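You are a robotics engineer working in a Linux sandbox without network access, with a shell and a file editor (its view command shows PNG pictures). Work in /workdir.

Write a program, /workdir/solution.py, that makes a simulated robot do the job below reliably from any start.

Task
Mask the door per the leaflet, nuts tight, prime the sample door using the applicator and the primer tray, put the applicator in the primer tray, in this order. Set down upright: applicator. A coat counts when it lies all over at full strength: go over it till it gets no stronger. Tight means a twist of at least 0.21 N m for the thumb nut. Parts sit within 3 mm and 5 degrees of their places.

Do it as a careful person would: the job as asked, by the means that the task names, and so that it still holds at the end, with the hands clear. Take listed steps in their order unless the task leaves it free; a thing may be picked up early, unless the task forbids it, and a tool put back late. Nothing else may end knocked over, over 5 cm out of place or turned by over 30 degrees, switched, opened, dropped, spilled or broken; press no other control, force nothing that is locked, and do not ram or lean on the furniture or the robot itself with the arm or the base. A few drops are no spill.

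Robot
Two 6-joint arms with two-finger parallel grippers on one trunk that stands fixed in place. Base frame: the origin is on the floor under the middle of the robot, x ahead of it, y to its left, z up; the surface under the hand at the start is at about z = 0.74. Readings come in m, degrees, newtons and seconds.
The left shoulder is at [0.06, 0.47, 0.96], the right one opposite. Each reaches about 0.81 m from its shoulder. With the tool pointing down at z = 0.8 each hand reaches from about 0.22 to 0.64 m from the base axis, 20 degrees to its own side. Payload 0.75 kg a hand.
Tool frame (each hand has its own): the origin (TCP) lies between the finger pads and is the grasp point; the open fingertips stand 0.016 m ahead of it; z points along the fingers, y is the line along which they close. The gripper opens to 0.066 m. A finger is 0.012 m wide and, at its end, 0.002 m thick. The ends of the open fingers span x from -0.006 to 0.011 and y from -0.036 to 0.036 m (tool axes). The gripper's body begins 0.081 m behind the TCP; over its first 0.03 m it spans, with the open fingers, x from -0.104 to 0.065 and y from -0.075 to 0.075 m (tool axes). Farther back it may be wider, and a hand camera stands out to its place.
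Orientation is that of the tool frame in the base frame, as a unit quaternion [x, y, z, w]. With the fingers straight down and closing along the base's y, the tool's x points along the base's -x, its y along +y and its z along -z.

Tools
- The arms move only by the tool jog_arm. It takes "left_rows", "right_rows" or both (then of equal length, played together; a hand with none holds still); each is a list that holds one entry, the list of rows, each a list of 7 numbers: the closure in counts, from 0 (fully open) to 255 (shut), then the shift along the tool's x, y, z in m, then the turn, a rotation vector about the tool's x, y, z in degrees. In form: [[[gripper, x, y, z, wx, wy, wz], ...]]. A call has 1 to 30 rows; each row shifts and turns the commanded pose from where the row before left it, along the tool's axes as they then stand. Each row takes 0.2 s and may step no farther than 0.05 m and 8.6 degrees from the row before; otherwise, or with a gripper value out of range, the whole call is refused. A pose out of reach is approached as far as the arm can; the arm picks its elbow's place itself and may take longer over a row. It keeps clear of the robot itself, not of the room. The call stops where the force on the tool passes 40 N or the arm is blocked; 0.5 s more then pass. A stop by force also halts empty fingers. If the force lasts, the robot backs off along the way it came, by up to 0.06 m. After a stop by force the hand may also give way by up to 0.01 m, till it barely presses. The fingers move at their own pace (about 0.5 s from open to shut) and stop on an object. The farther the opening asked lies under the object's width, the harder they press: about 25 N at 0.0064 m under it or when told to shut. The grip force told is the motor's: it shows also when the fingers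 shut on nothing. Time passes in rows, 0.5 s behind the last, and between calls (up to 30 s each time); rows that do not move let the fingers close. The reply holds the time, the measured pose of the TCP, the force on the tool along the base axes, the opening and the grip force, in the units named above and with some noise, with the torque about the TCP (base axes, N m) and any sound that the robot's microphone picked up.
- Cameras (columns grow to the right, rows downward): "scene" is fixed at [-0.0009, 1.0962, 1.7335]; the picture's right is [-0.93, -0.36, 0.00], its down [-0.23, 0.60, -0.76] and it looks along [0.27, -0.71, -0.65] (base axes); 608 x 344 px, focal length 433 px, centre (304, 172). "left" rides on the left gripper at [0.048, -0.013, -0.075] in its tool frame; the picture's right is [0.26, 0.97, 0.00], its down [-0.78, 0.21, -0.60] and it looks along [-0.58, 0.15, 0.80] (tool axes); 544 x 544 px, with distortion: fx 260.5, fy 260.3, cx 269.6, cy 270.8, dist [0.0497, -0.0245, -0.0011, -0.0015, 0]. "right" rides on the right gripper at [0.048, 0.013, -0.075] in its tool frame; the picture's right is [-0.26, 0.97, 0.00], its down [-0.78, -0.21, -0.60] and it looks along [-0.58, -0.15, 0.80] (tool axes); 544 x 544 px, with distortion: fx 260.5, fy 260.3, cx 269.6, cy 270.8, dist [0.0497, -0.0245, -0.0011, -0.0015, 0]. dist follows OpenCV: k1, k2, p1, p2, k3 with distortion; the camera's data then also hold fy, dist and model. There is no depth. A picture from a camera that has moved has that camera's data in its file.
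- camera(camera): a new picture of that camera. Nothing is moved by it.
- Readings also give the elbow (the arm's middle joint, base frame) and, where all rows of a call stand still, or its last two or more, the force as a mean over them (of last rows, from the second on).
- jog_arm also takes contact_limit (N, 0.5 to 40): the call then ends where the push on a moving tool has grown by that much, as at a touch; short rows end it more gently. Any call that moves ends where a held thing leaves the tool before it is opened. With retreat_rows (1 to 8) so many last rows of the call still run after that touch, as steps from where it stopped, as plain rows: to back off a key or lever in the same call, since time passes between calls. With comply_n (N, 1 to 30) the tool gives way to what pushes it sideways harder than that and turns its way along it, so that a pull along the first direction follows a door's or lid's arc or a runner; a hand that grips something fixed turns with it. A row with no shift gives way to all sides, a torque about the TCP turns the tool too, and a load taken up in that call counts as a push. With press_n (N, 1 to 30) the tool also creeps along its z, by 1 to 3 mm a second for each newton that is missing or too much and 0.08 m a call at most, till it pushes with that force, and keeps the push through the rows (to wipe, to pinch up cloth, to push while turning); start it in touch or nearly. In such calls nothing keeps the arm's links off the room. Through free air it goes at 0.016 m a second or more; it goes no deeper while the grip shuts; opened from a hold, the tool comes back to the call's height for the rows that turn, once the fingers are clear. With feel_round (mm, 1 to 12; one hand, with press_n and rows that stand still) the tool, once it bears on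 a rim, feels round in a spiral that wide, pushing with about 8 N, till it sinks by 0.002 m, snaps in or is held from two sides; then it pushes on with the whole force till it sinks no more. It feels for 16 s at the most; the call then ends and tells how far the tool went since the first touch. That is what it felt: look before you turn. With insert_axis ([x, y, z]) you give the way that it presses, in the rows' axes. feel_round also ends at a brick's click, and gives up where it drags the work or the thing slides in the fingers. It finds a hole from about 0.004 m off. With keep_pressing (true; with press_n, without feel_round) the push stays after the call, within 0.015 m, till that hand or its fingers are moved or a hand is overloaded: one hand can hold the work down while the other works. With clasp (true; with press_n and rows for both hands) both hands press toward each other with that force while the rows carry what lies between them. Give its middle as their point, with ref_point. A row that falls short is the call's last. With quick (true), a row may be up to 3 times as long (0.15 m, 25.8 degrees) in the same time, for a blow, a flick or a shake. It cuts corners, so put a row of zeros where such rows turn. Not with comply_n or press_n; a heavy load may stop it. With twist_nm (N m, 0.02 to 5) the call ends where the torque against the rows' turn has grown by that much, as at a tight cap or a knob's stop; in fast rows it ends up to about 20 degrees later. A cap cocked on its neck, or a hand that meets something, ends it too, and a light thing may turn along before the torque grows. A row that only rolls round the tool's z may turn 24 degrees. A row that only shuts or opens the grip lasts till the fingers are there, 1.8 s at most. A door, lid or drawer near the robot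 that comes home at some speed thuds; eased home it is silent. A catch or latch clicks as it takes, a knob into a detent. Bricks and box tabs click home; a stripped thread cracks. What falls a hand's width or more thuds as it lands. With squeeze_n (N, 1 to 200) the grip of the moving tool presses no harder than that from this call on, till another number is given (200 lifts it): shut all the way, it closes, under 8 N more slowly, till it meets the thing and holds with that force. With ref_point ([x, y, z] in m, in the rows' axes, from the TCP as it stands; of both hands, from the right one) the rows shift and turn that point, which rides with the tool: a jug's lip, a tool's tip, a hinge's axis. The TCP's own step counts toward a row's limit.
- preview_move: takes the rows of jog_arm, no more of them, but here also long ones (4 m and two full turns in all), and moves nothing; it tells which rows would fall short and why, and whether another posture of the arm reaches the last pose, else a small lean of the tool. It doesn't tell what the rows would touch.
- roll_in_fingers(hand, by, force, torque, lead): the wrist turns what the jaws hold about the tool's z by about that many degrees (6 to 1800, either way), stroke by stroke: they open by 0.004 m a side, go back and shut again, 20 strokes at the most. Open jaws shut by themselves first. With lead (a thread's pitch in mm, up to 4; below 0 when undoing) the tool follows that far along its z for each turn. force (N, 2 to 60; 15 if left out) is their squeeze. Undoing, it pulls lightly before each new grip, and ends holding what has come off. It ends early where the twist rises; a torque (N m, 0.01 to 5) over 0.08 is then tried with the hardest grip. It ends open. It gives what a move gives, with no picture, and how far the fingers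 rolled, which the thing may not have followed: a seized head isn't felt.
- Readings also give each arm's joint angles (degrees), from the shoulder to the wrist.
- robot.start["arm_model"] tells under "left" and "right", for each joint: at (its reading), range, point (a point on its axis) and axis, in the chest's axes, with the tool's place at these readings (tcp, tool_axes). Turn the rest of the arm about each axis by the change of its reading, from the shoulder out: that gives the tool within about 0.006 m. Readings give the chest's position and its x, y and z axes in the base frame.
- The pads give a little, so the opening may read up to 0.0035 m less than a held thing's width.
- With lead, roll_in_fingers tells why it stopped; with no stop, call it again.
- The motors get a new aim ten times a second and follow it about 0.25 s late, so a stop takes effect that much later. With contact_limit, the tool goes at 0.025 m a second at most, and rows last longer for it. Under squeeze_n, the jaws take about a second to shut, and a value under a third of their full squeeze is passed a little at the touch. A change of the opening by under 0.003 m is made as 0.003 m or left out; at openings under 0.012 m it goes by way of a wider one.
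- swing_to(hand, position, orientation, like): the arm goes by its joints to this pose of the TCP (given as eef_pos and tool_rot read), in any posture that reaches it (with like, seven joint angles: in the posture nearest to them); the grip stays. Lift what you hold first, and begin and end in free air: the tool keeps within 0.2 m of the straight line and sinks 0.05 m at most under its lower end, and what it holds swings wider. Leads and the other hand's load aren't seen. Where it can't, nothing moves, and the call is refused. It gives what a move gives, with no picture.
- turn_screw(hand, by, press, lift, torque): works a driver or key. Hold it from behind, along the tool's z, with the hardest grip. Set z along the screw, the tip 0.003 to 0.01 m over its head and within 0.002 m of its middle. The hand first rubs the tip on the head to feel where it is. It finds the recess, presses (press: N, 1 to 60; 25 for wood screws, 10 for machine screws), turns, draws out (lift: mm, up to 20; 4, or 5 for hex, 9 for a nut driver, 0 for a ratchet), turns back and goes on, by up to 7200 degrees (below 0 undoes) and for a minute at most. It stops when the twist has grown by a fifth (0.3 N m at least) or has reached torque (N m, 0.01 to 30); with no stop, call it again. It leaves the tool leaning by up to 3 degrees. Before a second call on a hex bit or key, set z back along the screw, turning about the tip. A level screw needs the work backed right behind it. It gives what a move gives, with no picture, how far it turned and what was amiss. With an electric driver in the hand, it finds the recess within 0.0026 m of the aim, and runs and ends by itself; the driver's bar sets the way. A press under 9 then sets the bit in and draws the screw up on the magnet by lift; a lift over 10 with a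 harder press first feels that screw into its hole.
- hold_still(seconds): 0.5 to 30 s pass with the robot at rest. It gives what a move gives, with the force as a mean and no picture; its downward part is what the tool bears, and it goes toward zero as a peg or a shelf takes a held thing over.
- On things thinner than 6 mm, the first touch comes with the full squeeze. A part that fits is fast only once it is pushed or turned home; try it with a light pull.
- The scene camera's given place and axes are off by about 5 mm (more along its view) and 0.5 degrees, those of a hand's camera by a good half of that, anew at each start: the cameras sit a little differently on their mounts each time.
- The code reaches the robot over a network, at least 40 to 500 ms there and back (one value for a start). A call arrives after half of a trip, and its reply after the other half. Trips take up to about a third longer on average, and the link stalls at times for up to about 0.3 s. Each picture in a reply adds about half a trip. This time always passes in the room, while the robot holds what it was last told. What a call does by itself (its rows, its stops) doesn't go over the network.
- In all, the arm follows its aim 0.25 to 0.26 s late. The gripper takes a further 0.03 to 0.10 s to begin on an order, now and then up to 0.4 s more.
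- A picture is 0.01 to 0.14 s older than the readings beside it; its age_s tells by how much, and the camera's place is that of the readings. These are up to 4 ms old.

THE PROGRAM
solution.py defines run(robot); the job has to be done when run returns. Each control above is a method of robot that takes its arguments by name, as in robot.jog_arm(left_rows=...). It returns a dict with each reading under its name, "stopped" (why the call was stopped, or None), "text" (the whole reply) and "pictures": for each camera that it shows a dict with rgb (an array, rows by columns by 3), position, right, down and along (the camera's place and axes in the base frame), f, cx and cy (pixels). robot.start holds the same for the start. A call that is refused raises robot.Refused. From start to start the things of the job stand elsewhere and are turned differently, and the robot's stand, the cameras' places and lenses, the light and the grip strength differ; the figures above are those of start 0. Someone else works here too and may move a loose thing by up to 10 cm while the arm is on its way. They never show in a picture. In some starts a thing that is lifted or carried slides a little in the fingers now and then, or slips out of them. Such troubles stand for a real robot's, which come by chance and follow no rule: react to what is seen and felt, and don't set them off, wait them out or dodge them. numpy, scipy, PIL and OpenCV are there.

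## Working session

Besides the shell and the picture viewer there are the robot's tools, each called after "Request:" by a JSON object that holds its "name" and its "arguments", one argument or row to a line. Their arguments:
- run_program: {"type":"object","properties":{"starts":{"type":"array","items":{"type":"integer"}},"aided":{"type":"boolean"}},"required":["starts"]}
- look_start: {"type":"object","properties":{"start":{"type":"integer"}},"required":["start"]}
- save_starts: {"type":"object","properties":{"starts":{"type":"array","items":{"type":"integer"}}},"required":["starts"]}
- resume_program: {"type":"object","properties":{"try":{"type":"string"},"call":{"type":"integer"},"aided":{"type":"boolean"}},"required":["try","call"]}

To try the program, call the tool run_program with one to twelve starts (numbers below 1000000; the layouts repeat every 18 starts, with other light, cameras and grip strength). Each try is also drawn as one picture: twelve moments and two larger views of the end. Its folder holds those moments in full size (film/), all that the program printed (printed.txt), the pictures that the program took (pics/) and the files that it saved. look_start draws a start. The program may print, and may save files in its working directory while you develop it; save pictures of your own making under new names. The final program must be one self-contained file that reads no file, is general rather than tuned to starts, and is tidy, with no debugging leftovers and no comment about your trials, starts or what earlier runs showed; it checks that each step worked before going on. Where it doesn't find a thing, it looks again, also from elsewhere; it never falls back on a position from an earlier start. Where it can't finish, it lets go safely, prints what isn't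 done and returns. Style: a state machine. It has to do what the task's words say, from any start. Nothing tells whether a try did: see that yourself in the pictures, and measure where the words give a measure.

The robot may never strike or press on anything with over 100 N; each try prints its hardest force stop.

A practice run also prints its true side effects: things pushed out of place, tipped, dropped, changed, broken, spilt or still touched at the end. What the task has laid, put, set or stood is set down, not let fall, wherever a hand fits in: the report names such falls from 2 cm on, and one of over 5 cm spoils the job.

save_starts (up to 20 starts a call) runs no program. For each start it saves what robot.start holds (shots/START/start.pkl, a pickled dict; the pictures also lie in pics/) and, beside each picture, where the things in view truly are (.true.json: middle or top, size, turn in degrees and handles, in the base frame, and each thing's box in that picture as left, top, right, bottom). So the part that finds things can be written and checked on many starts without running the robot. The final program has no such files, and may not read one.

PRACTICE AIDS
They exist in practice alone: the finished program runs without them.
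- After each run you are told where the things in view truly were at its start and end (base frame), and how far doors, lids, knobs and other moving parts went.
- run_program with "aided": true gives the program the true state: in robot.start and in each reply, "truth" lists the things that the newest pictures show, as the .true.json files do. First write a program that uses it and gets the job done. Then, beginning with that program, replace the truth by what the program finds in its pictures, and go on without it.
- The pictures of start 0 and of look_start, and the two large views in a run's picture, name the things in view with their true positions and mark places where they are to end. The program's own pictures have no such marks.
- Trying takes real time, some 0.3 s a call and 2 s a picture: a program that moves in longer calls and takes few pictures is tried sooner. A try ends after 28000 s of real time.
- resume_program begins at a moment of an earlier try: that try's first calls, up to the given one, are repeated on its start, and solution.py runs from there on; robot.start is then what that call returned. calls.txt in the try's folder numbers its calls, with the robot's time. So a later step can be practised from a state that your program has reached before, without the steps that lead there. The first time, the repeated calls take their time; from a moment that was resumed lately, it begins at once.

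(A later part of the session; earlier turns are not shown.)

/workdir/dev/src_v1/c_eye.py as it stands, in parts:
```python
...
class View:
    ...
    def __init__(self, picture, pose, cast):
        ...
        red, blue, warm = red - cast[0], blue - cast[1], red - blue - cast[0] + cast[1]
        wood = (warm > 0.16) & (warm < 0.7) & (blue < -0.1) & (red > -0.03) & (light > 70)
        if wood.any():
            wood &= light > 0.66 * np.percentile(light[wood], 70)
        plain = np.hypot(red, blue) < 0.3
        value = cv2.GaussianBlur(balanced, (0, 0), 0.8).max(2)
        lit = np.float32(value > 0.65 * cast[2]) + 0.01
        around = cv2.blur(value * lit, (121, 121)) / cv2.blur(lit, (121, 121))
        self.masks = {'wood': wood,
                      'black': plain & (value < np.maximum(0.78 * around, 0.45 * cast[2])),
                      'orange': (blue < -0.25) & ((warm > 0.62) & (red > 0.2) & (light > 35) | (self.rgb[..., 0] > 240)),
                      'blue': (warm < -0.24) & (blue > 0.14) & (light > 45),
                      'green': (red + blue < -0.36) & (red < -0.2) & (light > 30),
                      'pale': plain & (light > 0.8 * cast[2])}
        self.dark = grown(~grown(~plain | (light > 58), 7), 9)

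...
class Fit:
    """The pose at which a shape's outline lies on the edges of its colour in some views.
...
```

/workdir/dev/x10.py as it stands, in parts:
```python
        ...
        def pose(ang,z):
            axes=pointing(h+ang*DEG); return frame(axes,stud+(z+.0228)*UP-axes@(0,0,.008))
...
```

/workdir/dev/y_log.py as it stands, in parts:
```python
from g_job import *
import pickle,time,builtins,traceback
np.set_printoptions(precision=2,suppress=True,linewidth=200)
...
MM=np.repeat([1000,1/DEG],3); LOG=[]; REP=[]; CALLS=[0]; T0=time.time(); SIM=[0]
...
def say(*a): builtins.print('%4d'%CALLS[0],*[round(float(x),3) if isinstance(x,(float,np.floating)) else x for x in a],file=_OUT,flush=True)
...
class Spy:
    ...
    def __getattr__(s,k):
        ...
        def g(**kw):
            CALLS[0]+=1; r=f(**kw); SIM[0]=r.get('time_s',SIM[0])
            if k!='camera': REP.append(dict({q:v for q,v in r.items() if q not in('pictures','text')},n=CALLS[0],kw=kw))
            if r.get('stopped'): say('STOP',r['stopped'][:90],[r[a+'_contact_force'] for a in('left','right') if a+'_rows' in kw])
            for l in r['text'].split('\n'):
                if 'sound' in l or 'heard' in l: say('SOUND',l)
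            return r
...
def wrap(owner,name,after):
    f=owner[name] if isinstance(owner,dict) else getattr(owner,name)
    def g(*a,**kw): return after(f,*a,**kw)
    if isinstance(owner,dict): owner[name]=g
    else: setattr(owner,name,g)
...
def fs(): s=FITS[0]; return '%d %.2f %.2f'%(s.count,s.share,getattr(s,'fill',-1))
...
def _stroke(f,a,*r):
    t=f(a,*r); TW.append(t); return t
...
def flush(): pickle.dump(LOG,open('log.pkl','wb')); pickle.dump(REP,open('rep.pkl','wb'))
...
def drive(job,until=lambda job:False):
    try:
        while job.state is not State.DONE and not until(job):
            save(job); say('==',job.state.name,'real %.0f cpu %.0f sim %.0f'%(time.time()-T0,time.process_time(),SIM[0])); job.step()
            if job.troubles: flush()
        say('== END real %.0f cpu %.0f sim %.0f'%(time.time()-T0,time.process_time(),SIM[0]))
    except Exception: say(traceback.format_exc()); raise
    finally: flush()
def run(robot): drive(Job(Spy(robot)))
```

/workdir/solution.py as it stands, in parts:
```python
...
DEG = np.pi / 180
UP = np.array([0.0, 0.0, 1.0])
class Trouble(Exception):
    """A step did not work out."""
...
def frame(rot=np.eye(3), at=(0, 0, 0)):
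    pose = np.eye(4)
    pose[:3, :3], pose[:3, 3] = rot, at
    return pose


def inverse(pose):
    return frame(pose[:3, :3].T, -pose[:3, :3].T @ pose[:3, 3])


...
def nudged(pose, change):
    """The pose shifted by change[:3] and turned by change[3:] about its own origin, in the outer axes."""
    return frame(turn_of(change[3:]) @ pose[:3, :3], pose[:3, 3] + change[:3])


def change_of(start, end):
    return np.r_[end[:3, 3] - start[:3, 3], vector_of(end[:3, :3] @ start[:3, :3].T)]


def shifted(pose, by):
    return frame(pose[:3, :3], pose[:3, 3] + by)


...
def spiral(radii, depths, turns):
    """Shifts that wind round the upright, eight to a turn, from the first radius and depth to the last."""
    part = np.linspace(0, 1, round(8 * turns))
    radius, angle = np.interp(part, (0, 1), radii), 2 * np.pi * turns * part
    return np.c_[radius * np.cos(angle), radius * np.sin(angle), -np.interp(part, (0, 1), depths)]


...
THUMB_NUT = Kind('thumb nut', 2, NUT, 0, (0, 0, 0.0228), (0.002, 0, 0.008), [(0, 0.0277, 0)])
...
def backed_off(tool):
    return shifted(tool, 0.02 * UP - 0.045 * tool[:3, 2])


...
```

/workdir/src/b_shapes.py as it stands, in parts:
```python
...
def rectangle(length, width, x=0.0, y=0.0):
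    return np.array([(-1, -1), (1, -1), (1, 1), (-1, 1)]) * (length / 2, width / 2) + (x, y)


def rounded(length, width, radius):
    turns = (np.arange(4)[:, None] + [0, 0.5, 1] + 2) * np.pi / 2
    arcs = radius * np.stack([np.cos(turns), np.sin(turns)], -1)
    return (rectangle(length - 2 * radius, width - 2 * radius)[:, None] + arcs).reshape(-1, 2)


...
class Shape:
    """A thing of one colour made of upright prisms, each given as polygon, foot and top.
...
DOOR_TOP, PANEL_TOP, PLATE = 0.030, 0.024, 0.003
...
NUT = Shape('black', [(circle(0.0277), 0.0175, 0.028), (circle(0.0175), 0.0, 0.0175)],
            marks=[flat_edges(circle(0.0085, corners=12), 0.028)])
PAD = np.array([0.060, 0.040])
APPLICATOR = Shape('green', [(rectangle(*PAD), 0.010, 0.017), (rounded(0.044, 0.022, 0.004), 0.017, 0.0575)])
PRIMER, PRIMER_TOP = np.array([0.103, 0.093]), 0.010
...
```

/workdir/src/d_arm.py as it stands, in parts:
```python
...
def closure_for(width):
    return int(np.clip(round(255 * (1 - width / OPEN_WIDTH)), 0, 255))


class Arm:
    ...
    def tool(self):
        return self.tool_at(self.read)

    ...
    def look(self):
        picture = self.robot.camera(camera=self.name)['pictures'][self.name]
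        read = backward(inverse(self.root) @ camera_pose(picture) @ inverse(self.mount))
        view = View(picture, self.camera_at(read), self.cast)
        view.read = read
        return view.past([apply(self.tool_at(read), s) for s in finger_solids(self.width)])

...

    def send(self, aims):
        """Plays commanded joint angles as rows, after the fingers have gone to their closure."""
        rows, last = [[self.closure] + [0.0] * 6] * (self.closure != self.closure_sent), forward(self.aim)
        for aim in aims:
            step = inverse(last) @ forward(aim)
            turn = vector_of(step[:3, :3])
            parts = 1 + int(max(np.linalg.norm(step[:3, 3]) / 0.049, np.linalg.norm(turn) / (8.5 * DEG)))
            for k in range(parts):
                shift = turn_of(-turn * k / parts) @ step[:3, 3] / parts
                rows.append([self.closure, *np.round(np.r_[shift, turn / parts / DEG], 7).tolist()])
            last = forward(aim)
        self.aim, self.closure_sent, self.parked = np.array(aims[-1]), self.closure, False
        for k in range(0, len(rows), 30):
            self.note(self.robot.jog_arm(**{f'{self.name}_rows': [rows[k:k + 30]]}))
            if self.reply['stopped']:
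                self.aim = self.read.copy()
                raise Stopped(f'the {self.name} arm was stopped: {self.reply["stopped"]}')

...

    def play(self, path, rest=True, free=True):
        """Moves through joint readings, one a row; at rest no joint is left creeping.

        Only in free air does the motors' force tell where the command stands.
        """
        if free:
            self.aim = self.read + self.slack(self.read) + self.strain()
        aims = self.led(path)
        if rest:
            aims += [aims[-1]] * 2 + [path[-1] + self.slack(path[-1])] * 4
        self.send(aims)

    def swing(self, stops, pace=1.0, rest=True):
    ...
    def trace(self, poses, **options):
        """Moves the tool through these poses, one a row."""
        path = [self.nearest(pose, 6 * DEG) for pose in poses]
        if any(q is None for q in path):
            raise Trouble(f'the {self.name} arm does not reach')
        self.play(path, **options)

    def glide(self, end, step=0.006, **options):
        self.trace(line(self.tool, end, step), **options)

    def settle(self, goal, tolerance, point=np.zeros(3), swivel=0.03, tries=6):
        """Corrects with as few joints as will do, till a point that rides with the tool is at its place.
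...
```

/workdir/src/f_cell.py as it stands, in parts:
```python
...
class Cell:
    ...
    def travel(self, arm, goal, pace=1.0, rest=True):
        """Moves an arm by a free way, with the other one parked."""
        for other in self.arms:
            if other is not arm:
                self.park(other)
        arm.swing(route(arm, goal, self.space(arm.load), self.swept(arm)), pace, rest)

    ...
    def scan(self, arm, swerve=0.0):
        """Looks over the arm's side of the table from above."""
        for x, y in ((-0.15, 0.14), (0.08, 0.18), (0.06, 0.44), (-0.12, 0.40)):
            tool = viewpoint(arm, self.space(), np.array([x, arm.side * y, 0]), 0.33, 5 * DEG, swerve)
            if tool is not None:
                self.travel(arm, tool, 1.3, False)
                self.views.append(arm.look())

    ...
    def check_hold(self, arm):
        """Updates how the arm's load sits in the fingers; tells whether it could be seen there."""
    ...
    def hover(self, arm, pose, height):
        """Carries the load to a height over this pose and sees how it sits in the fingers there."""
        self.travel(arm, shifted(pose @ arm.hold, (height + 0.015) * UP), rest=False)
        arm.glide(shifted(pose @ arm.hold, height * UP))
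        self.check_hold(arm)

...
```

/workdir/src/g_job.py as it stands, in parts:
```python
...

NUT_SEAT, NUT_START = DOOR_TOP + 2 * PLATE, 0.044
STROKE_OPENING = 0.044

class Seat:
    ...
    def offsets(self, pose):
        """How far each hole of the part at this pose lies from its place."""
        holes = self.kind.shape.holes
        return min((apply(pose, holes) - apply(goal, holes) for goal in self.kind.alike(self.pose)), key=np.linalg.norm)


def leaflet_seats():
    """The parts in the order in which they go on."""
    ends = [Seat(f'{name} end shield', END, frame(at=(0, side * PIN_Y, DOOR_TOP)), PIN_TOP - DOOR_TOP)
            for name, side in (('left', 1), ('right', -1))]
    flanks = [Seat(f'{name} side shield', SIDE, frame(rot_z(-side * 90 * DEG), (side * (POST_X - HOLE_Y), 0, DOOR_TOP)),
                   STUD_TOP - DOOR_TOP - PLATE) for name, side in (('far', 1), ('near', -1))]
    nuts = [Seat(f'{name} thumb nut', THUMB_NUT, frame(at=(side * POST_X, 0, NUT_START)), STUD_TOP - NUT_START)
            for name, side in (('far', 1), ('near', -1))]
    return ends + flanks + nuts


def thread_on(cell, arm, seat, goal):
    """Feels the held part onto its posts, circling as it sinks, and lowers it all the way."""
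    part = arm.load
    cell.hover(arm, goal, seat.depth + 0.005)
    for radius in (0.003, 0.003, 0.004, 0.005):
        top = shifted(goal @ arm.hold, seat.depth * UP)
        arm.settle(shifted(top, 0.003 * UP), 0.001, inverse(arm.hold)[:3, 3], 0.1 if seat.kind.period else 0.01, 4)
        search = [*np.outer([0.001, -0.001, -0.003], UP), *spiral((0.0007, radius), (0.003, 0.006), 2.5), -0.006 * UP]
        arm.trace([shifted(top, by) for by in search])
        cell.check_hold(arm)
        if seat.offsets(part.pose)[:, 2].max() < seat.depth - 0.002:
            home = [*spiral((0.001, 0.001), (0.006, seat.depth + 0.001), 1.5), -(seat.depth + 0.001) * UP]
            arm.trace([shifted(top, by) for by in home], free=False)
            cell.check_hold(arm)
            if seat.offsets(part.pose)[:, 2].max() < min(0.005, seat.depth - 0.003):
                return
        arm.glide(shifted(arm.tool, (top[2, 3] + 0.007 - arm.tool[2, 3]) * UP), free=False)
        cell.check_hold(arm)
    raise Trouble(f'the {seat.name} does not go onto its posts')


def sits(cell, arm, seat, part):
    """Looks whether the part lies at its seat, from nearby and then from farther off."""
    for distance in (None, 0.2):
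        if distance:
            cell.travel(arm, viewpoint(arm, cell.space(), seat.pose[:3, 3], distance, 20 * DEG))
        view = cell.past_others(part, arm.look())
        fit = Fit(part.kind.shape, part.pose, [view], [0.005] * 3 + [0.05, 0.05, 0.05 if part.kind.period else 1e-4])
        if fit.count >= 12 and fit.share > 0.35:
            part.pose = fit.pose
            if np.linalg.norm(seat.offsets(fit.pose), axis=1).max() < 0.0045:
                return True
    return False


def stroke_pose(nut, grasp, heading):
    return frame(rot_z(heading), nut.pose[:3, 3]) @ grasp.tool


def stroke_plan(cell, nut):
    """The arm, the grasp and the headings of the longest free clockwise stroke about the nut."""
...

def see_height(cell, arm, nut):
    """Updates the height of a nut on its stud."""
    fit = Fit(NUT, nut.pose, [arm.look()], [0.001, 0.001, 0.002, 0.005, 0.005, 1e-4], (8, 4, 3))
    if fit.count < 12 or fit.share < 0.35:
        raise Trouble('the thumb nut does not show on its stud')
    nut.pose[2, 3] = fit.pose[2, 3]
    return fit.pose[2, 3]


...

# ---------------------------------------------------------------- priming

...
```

```bash
cd /workdir; python - <<'E'
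def sub(f,a,b):
    s=open(f).read(); assert s.count(a)==1,(f,a,s.count(a)); open(f,'w').write(s.replace(a,b))
sub('src/b_shapes.py',"""APPLICATOR = Shape('green', [(rectangle(*PAD), 0.010, 0.017), (rounded(0.044, 0.022, 0.004), 0.017, 0.0575)])""",
"""APPLICATOR = Shape('green', [(rounded(*PAD, 0.002), 0.010, 0.016), (rounded(0.044, 0.022, 0.004), 0.016, 0.058)],
                   roundings=(0.002, 0.004))""")
sub('src/c_eye.py',"""        self.masks = {'wood': wood,""","""        gleaming = (red > 0.24) & (blue < -0.1) & (light > 170) | (blue < -0.25) & (self.rgb[..., 0] > 240)
        self.masks = {'wood': wood,""")
sub('src/c_eye.py',"""(blue < -0.25) & ((warm > 0.62) & (red > 0.2) & (light > 35) | (self.rgb[..., 0] > 240)),""","""(blue < -0.25) & (warm > 0.62) & (red > 0.2) & (light > 35) | gleaming,""")
sub('src/f_cell.py',"((-0.15, 0.14), (0.08, 0.18), (0.06, 0.44), (-0.12, 0.40))","((-0.19, 0.0), (-0.15, 0.16), (0.08, 0.18), (0.06, 0.44), (-0.12, 0.40))")
sub('src/d_arm.py',"def send(self, aims):","def send(self, aims, **limits):")
sub('src/d_arm.py',"[rows[k:k + 30]]}))","[rows[k:k + 30]]}, **limits))")
sub('src/d_arm.py',"def play(self, path, rest=True, free=True):","def play(self, path, rest=True, free=True, **limits):")
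sub('src/d_arm.py',"        self.send(aims)\n","        self.send(aims, **limits)\n")
sub('src/g_job.py',"STUD_TOP - DOOR_TOP - PLATE)","STUD_TOP - DOOR_TOP)")
s=open('src/g_job.py').read()
i=s.index('def thread_on'); j=s.index('def sits')
s=s[:i]+'''def feel(arm, top, shifts, wiggle, **options):
    """Moves the load by these shifts from where it has the tool at the top pose, turning it to and fro."""
    part = top @ inverse(arm.hold)
    with contextlib.suppress(Stopped):
        arm.trace([nudged(part, np.r_[by, wiggle * np.sin(1.1 * k) * UP]) @ arm.hold for k, by in enumerate(shifts)]
                  + [shifted(top, shifts[-1][2] * UP)], **options)


def thread_on(cell, arm, seat, goal):
    """Feels the held part onto its posts, circling as it sinks, and lowers it all the way."""
    part = arm.load
    cell.hover(arm, goal, seat.depth + 0.005)
    for radius, wiggle in ((0.0025, 0.3), (0.003, 0.7), (0.004, 1.0), (0.005, 1.3)):
        top = shifted(goal @ arm.hold, seat.depth * UP)
        arm.settle(shifted(top, 0.003 * UP), 0.001, inverse(arm.hold)[:3, 3], 0.1 if seat.kind.period else 0.01, 4)
        feel(arm, top, [*np.outer([0.001, -0.001, -0.003], UP), *spiral((0.0007, radius), (0.003, 0.006), 2.5)], wiggle * DEG)
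        cell.check_hold(arm)
        if seat.offsets(part.pose)[:, 2].max() < seat.depth - 0.002:
            feel(arm, top, spiral((0.001, 0.001), (0.006, seat.depth + 0.001), 1 + 60 * seat.depth), wiggle * DEG, free=False)
            cell.check_hold(arm)
            if seat.offsets(part.pose)[:, 2].max() < min(0.005, seat.depth - 0.003):
                return
        arm.glide(shifted(arm.tool, (top[2, 3] + 0.007 - arm.tool[2, 3]) * UP), free=False)
        cell.check_hold(arm)
    raise Trouble(f'the {seat.name} does not go onto its posts')


'''+s[j:]
i=s.index('def see_height'); j=s.index('# ---------------------------------------------------------------- priming')
s=s[:i]+'''def see_height(arm, nut):
    """Updates the height of a nut on its stud; tells whether it shows there."""
    fit = Fit(NUT, nut.pose, [arm.look()], [0.001, 0.001, 0.002, 0.005, 0.005, 1e-4], (8, 4, 3))
    seen = fit.count >= 12 and fit.share > 0.35
    if seen:
        nut.pose[2, 3] = fit.pose[2, 3]
    return seen


def swivel(arm, nut, grasp, headings, goal, **options):
    """Turns the hand round the nut from the nearest of these headings to the goal."""
    now = min(headings, key=lambda heading: np.linalg.norm(change_of(stroke_pose(nut, grasp, heading), arm.tool)))
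    way = np.linspace(now, goal, 2 + int(abs(goal - now) / (8 * DEG)))[1:]
    arm.trace([stroke_pose(nut, grasp, heading) for heading in way], free=False, **options)


def stroke(arm, nut, grasp, headings, goal):
    """Grips the nut and turns it; tells whether it has resisted with more than the twist wanted."""
    arm.closure = 255
    with contextlib.suppress(Stopped):
        swivel(arm, nut, grasp, headings, goal, rest=False, twist_nm=TWIST_STOP)
    resisted = 'torque' in (arm.reply['stopped'] or '')
    if arm.width < grasp.span - 0.006:
        raise Trouble('the fingers have slipped off the thumb nut')
    arm.closure = closure_for(STROKE_OPENING)
    return resisted


def run_down(cell, nut):
    """Turns a nut down, in short strokes toward the end, till it resists or the full grip slips round it."""
    arm, grasp, headings = stroke_plan(cell, nut)
    middle, sweep = np.mean(headings), np.ptp(headings)
    arm.closure = closure_for(STROKE_OPENING)
    cell.travel(arm, backed_off(stroke_pose(nut, grasp, middle)))
    arm.glide(stroke_pose(nut, grasp, middle))
    turned = overrun = resisted = unseen = 0
    while resisted < 3 and overrun < 600 * DEG:
        sweep = min(np.ptp(headings), max(50 * DEG, (nut.pose[2, 3] - NUT_SEAT - 0.0012) / PITCH * 360 * DEG))
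        swivel(arm, nut, grasp, headings, middle + sweep / 2)
        arm.settle(stroke_pose(nut, grasp, middle + sweep / 2), 0.002, THUMB_NUT.pad, 0.005, 3)
        unseen = 0 if see_height(arm, nut) else unseen + 1
        if unseen > 2 or turned > 10 * 360 * DEG:
            raise Trouble('the thumb nut is not seen to come down')
        down = nut.pose[2, 3] < NUT_SEAT + 0.0014
        resisted = resisted + 1 if stroke(arm, nut, grasp, headings, middle - sweep / 2) and down else 0
        turned, overrun = turned + sweep, overrun + sweep * down
        nut.pose[2, 3] = max(NUT_SEAT, nut.pose[2, 3] - PITCH * sweep / (360 * DEG))
    swivel(arm, nut, grasp, headings, middle)
    arm.glide(backed_off(arm.tool))


'''+s[j:]
s=s.replace('''NUT_SEAT, NUT_START = DOOR_TOP + 2 * PLATE, 0.044
STROKE_OPENING = 0.044''','''NUT_SEAT, NUT_START, PITCH = DOOR_TOP + 2 * PLATE, 0.044, 0.00125
STROKE_OPENING = 0.044
TWIST_STOP = 0.28  # newton metres, well over the twist that counts as tight''')
open('src/g_job.py','w').write(s)
s=open('dev/y_log.py').read()
i=s.index('TW=[]'); j=s.index('def _cw')
s=s[:i]+'''def _stroke(f,a,n,g,h,goal):
    z=n.pose[2,3]; s=fs(); p=a.tool; t=f(a,n,g,h,goal); d=change_of(p@frame(at=THUMB_NUT.pad),a.tool@frame(at=THUMB_NUT.pad))*MM
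    say('  stroke z %.1f'%(z*1000),s,'turn %.0f'%-d[5],'drift',d[:3],'twist %.2f'%(np.dot(a.reply[f'{a.name}_ft_torque'], a.tool[:3, 2]) / a.tool[2, 2]),'w',a.width,t); return t
wrap(G,'stroke',_stroke)
'''+s[j:]
s=s.replace("CALLS[0]+=1; r=f(**kw);","CALLS[0]+=1; faulthandler.dump_traceback_later(900,exit=True,file=_OUT); r=f(**kw); faulthandler.dump_traceback_later(240,exit=True,file=_OUT);")
s=s.replace("import pickle,time,builtins,traceback","import pickle,time,builtins,traceback,faulthandler")
s=s.replace("r['stopped'][:90]","r['stopped'][:130]").replace("            if job.troubles: flush()\n","            flush()\n")
s=s.replace("            for l in r['text']","            if 'twist_nm' in kw and not r.get('stopped') and ('twist' in r['text'] or 'ended' in r['text']): say('TEXT',r['text'][:300])\n            for l in r['text']")
s=s.replace("    finally: flush()","    finally: flush(); faulthandler.cancel_dump_traceback_later()")
open('dev/y_log.py','w').write(s)
E
sed -i 's/    middle, sweep = np.mean(headings), np.ptp(headings)/    middle = np.mean(headings)/' src/g_job.py
dev/mk2.sh src/[a-g]_*.py dev/y_log.py; cd /tmp && python -c "exec(open('/workdir/solution.py').read())"
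```

```text
(no output)
```

Request:
{"name": "run_program", "arguments": {
  "starts": [15,0,1,8]
}}

```text
start 15: the program ran to its end; ended at 1348 s after 509 calls; force stops 4, the hardest at 40 N; side effects: none; picture: runs/024_start15/film.png
truly, at the start (base frame, m): end shield middle [0.401, 0.278, 0.75], turned -89.0 degrees; side shield middle [0.366, 0.363, 0.751], turned -2.0 degrees; end shield middle [0.424, -0.202, 0.75], turned 2.0 degrees; side shield middle [0.455, 0.532, 0.751], turned 21.0 degrees; thumb nut middle [0.32, -0.265, 0.754], turned -144.0 degrees; thumb nut middle [0.344, -0.195, 0.754], turned -19.0 degrees; applicator middle [0.32, -0.406, 0.769], turned 94.0 degrees; sample door middle [0.395, 0.08, 0.761], turned -90.0 degrees; primer tray middle [0.552, -0.225, 0.749], turned 170.0 degrees; mask tray top [0.552, -0.225, 0.744], turned 170.0 degrees
truly, at the end (base frame, m): end shield middle [0.394, 0.18, 0.781], turned -90.0 degrees; side shield middle [0.312, 0.079, 0.781], turned 90.0 degrees; end shield middle [0.396, -0.019, 0.781], turned 90.0 degrees; side shield middle [0.479, 0.08, 0.781], turned -90.0 degrees; thumb nut middle [0.287, 0.08, 0.79], turned 57.0 degrees; thumb nut middle [0.503, 0.08, 0.79], turned -33.0 degrees; applicator middle [0.554, -0.223, 0.779], turned -100.0 degrees; sample door middle [0.395, 0.08, 0.761], turned -90.0 degrees; primer tray middle [0.553, -0.225, 0.749], turned 170.0 degrees; mask tray top [0.553, -0.225, 0.744], turned 170.0 degrees
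mount: the far thumb nut does not go onto its posts

start 0: the program ran to its end; ended at 1517 s after 594 calls; force stops 8, the hardest at 40 N; side effects: none; picture: runs/024_start0/film.png
truly, at the start (base frame, m): end shield middle [0.543, 0.163, 0.75], turned -96.0 degrees; side shield middle [0.487, 0.269, 0.751], turned 2.0 degrees; end shield middle [0.571, -0.238, 0.75], turned 97.0 degrees; side shield middle [0.445, 0.459, 0.751], turned 103.0 degrees; thumb nut middle [0.608, -0.453, 0.754], turned -11.0 degrees; thumb nut middle [0.522, -0.396, 0.754], turned -41.0 degrees; applicator middle [0.334, -0.049, 0.769], turned 97.0 degrees; sample door middle [0.495, -0.02, 0.761], turned -90.0 degrees; primer tray middle [0.356, -0.283, 0.749], turned 86.0 degrees; mask tray top [0.356, -0.283, 0.744], turned 86.0 degrees
truly, at the end (base frame, m): end shield middle [0.494, 0.08, 0.781], turned -90.0 degrees; side shield middle [0.579, -0.019, 0.781], turned -90.0 degrees; end shield middle [0.495, -0.12, 0.781], turned 90.0 degrees; side shield middle [0.412, -0.02, 0.781], turned 90.0 degrees; thumb nut middle [0.603, -0.02, 0.79], turned 39.0 degrees; applicator middle [0.362, -0.283, 0.779], turned -48.0 degrees; sample door middle [0.495, -0.02, 0.761], turned -90.0 degrees; primer tray middle [0.357, -0.283, 0.749], turned 86.0 degrees; mask tray top [0.357, -0.283, 0.744], turned 86.0 degrees
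mount: the right arm was stopped: stopped in row 3 (right hand): the force on the tool passed its limit at 40 N (the readings are from after the stop); the commanded pose is now the measured one
recover: the right arm was stopped: stopped in row 3 (right hand): the force on the tool passed its limit at 40 N (the readings are from after the stop); the commanded pose is now the measured one

start 1: the program ran to its end; ended at 1322 s after 513 calls; force stops 1, the hardest at 40 N; side effects: none; picture: runs/024_start1/film.png
truly, at the start (base frame, m): end shield middle [0.547, 0.367, 0.75], turned -91.0 degrees; side shield middle [0.469, 0.464, 0.751], turned -4.0 degrees; end shield middle [0.375, -0.112, 0.75], turned -174.0 degrees; side shield middle [0.453, 0.617, 0.751], turned 155.0 degrees; thumb nut middle [0.492, -0.307, 0.754], turned 23.0 degrees; thumb nut middle [0.29, -0.154, 0.754], turned -74.0 degrees; applicator middle [0.341, -0.295, 0.769], turned -69.0 degrees; sample door middle [0.445, 0.18, 0.761], turned -90.0 degrees; primer tray middle [0.515, -0.064, 0.749], turned 27.0 degrees; mask tray top [0.515, -0.064, 0.744], turned 27.0 degrees; leaflet middle [0.755, 0.098, 0.873], turned -89.0 degrees
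truly, at the end (base frame, m): end shield middle [0.444, 0.28, 0.781], turned -90.0 degrees; side shield middle [0.362, 0.179, 0.781], turned 90.0 degrees; end shield middle [0.446, 0.079, 0.781], turned -90.0 degrees; side shield middle [0.529, 0.179, 0.781], turned -90.0 degrees; thumb nut middle [0.337, 0.18, 0.79], turned 85.0 degrees; applicator middle [0.519, -0.065, 0.779], turned -48.0 degrees; sample door middle [0.445, 0.18, 0.761], turned -90.0 degrees; primer tray middle [0.515, -0.064, 0.749], turned 27.0 degrees; mask tray top [0.515, -0.064, 0.744], turned 27.0 degrees
mount: the near side shield does not go onto its posts

start 8: the program ran to its end; ended at 1458 s after 513 calls; force stops 3, the hardest at 40 N; side effects: none; picture: runs/024_start8/film.png
truly, at the start (base frame, m): end shield middle [0.58, 0.229, 0.75], turned -92.0 degrees; side shield middle [0.443, 0.337, 0.751], turned 8.0 degrees; end shield middle [0.478, -0.176, 0.75], turned -82.0 degrees; side shield middle [0.514, 0.522, 0.751], turned -176.0 degrees; thumb nut middle [0.404, -0.412, 0.754], turned -160.0 degrees; thumb nut middle [0.462, -0.271, 0.754], turned -46.0 degrees; applicator middle [0.497, -0.4, 0.769], turned -87.0 degrees; sample door middle [0.495, 0.03, 0.761], turned -90.0 degrees; primer tray middle [0.655, -0.4, 0.749], turned 41.0 degrees; mask tray top [0.655, -0.4, 0.744], turned 41.0 degrees
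truly, at the end (base frame, m): end shield middle [0.495, 0.129, 0.781], turned -90.0 degrees; side shield middle [0.579, 0.029, 0.781], turned -90.0 degrees; end shield middle [0.496, -0.071, 0.781], turned -90.0 degrees; side shield middle [0.412, 0.029, 0.781], turned 90.0 degrees; thumb nut middle [0.387, 0.03, 0.79], turned -23.0 degrees; thumb nut middle [0.603, 0.03, 0.79], turned 6.0 degrees; applicator middle [0.658, -0.4, 0.779], turned -139.0 degrees; sample door middle [0.495, 0.03, 0.761], turned -90.0 degrees; primer tray middle [0.655, -0.4, 0.749], turned 41.0 degrees; mask tray top [0.655, -0.4, 0.744], turned 41.0 degrees
```

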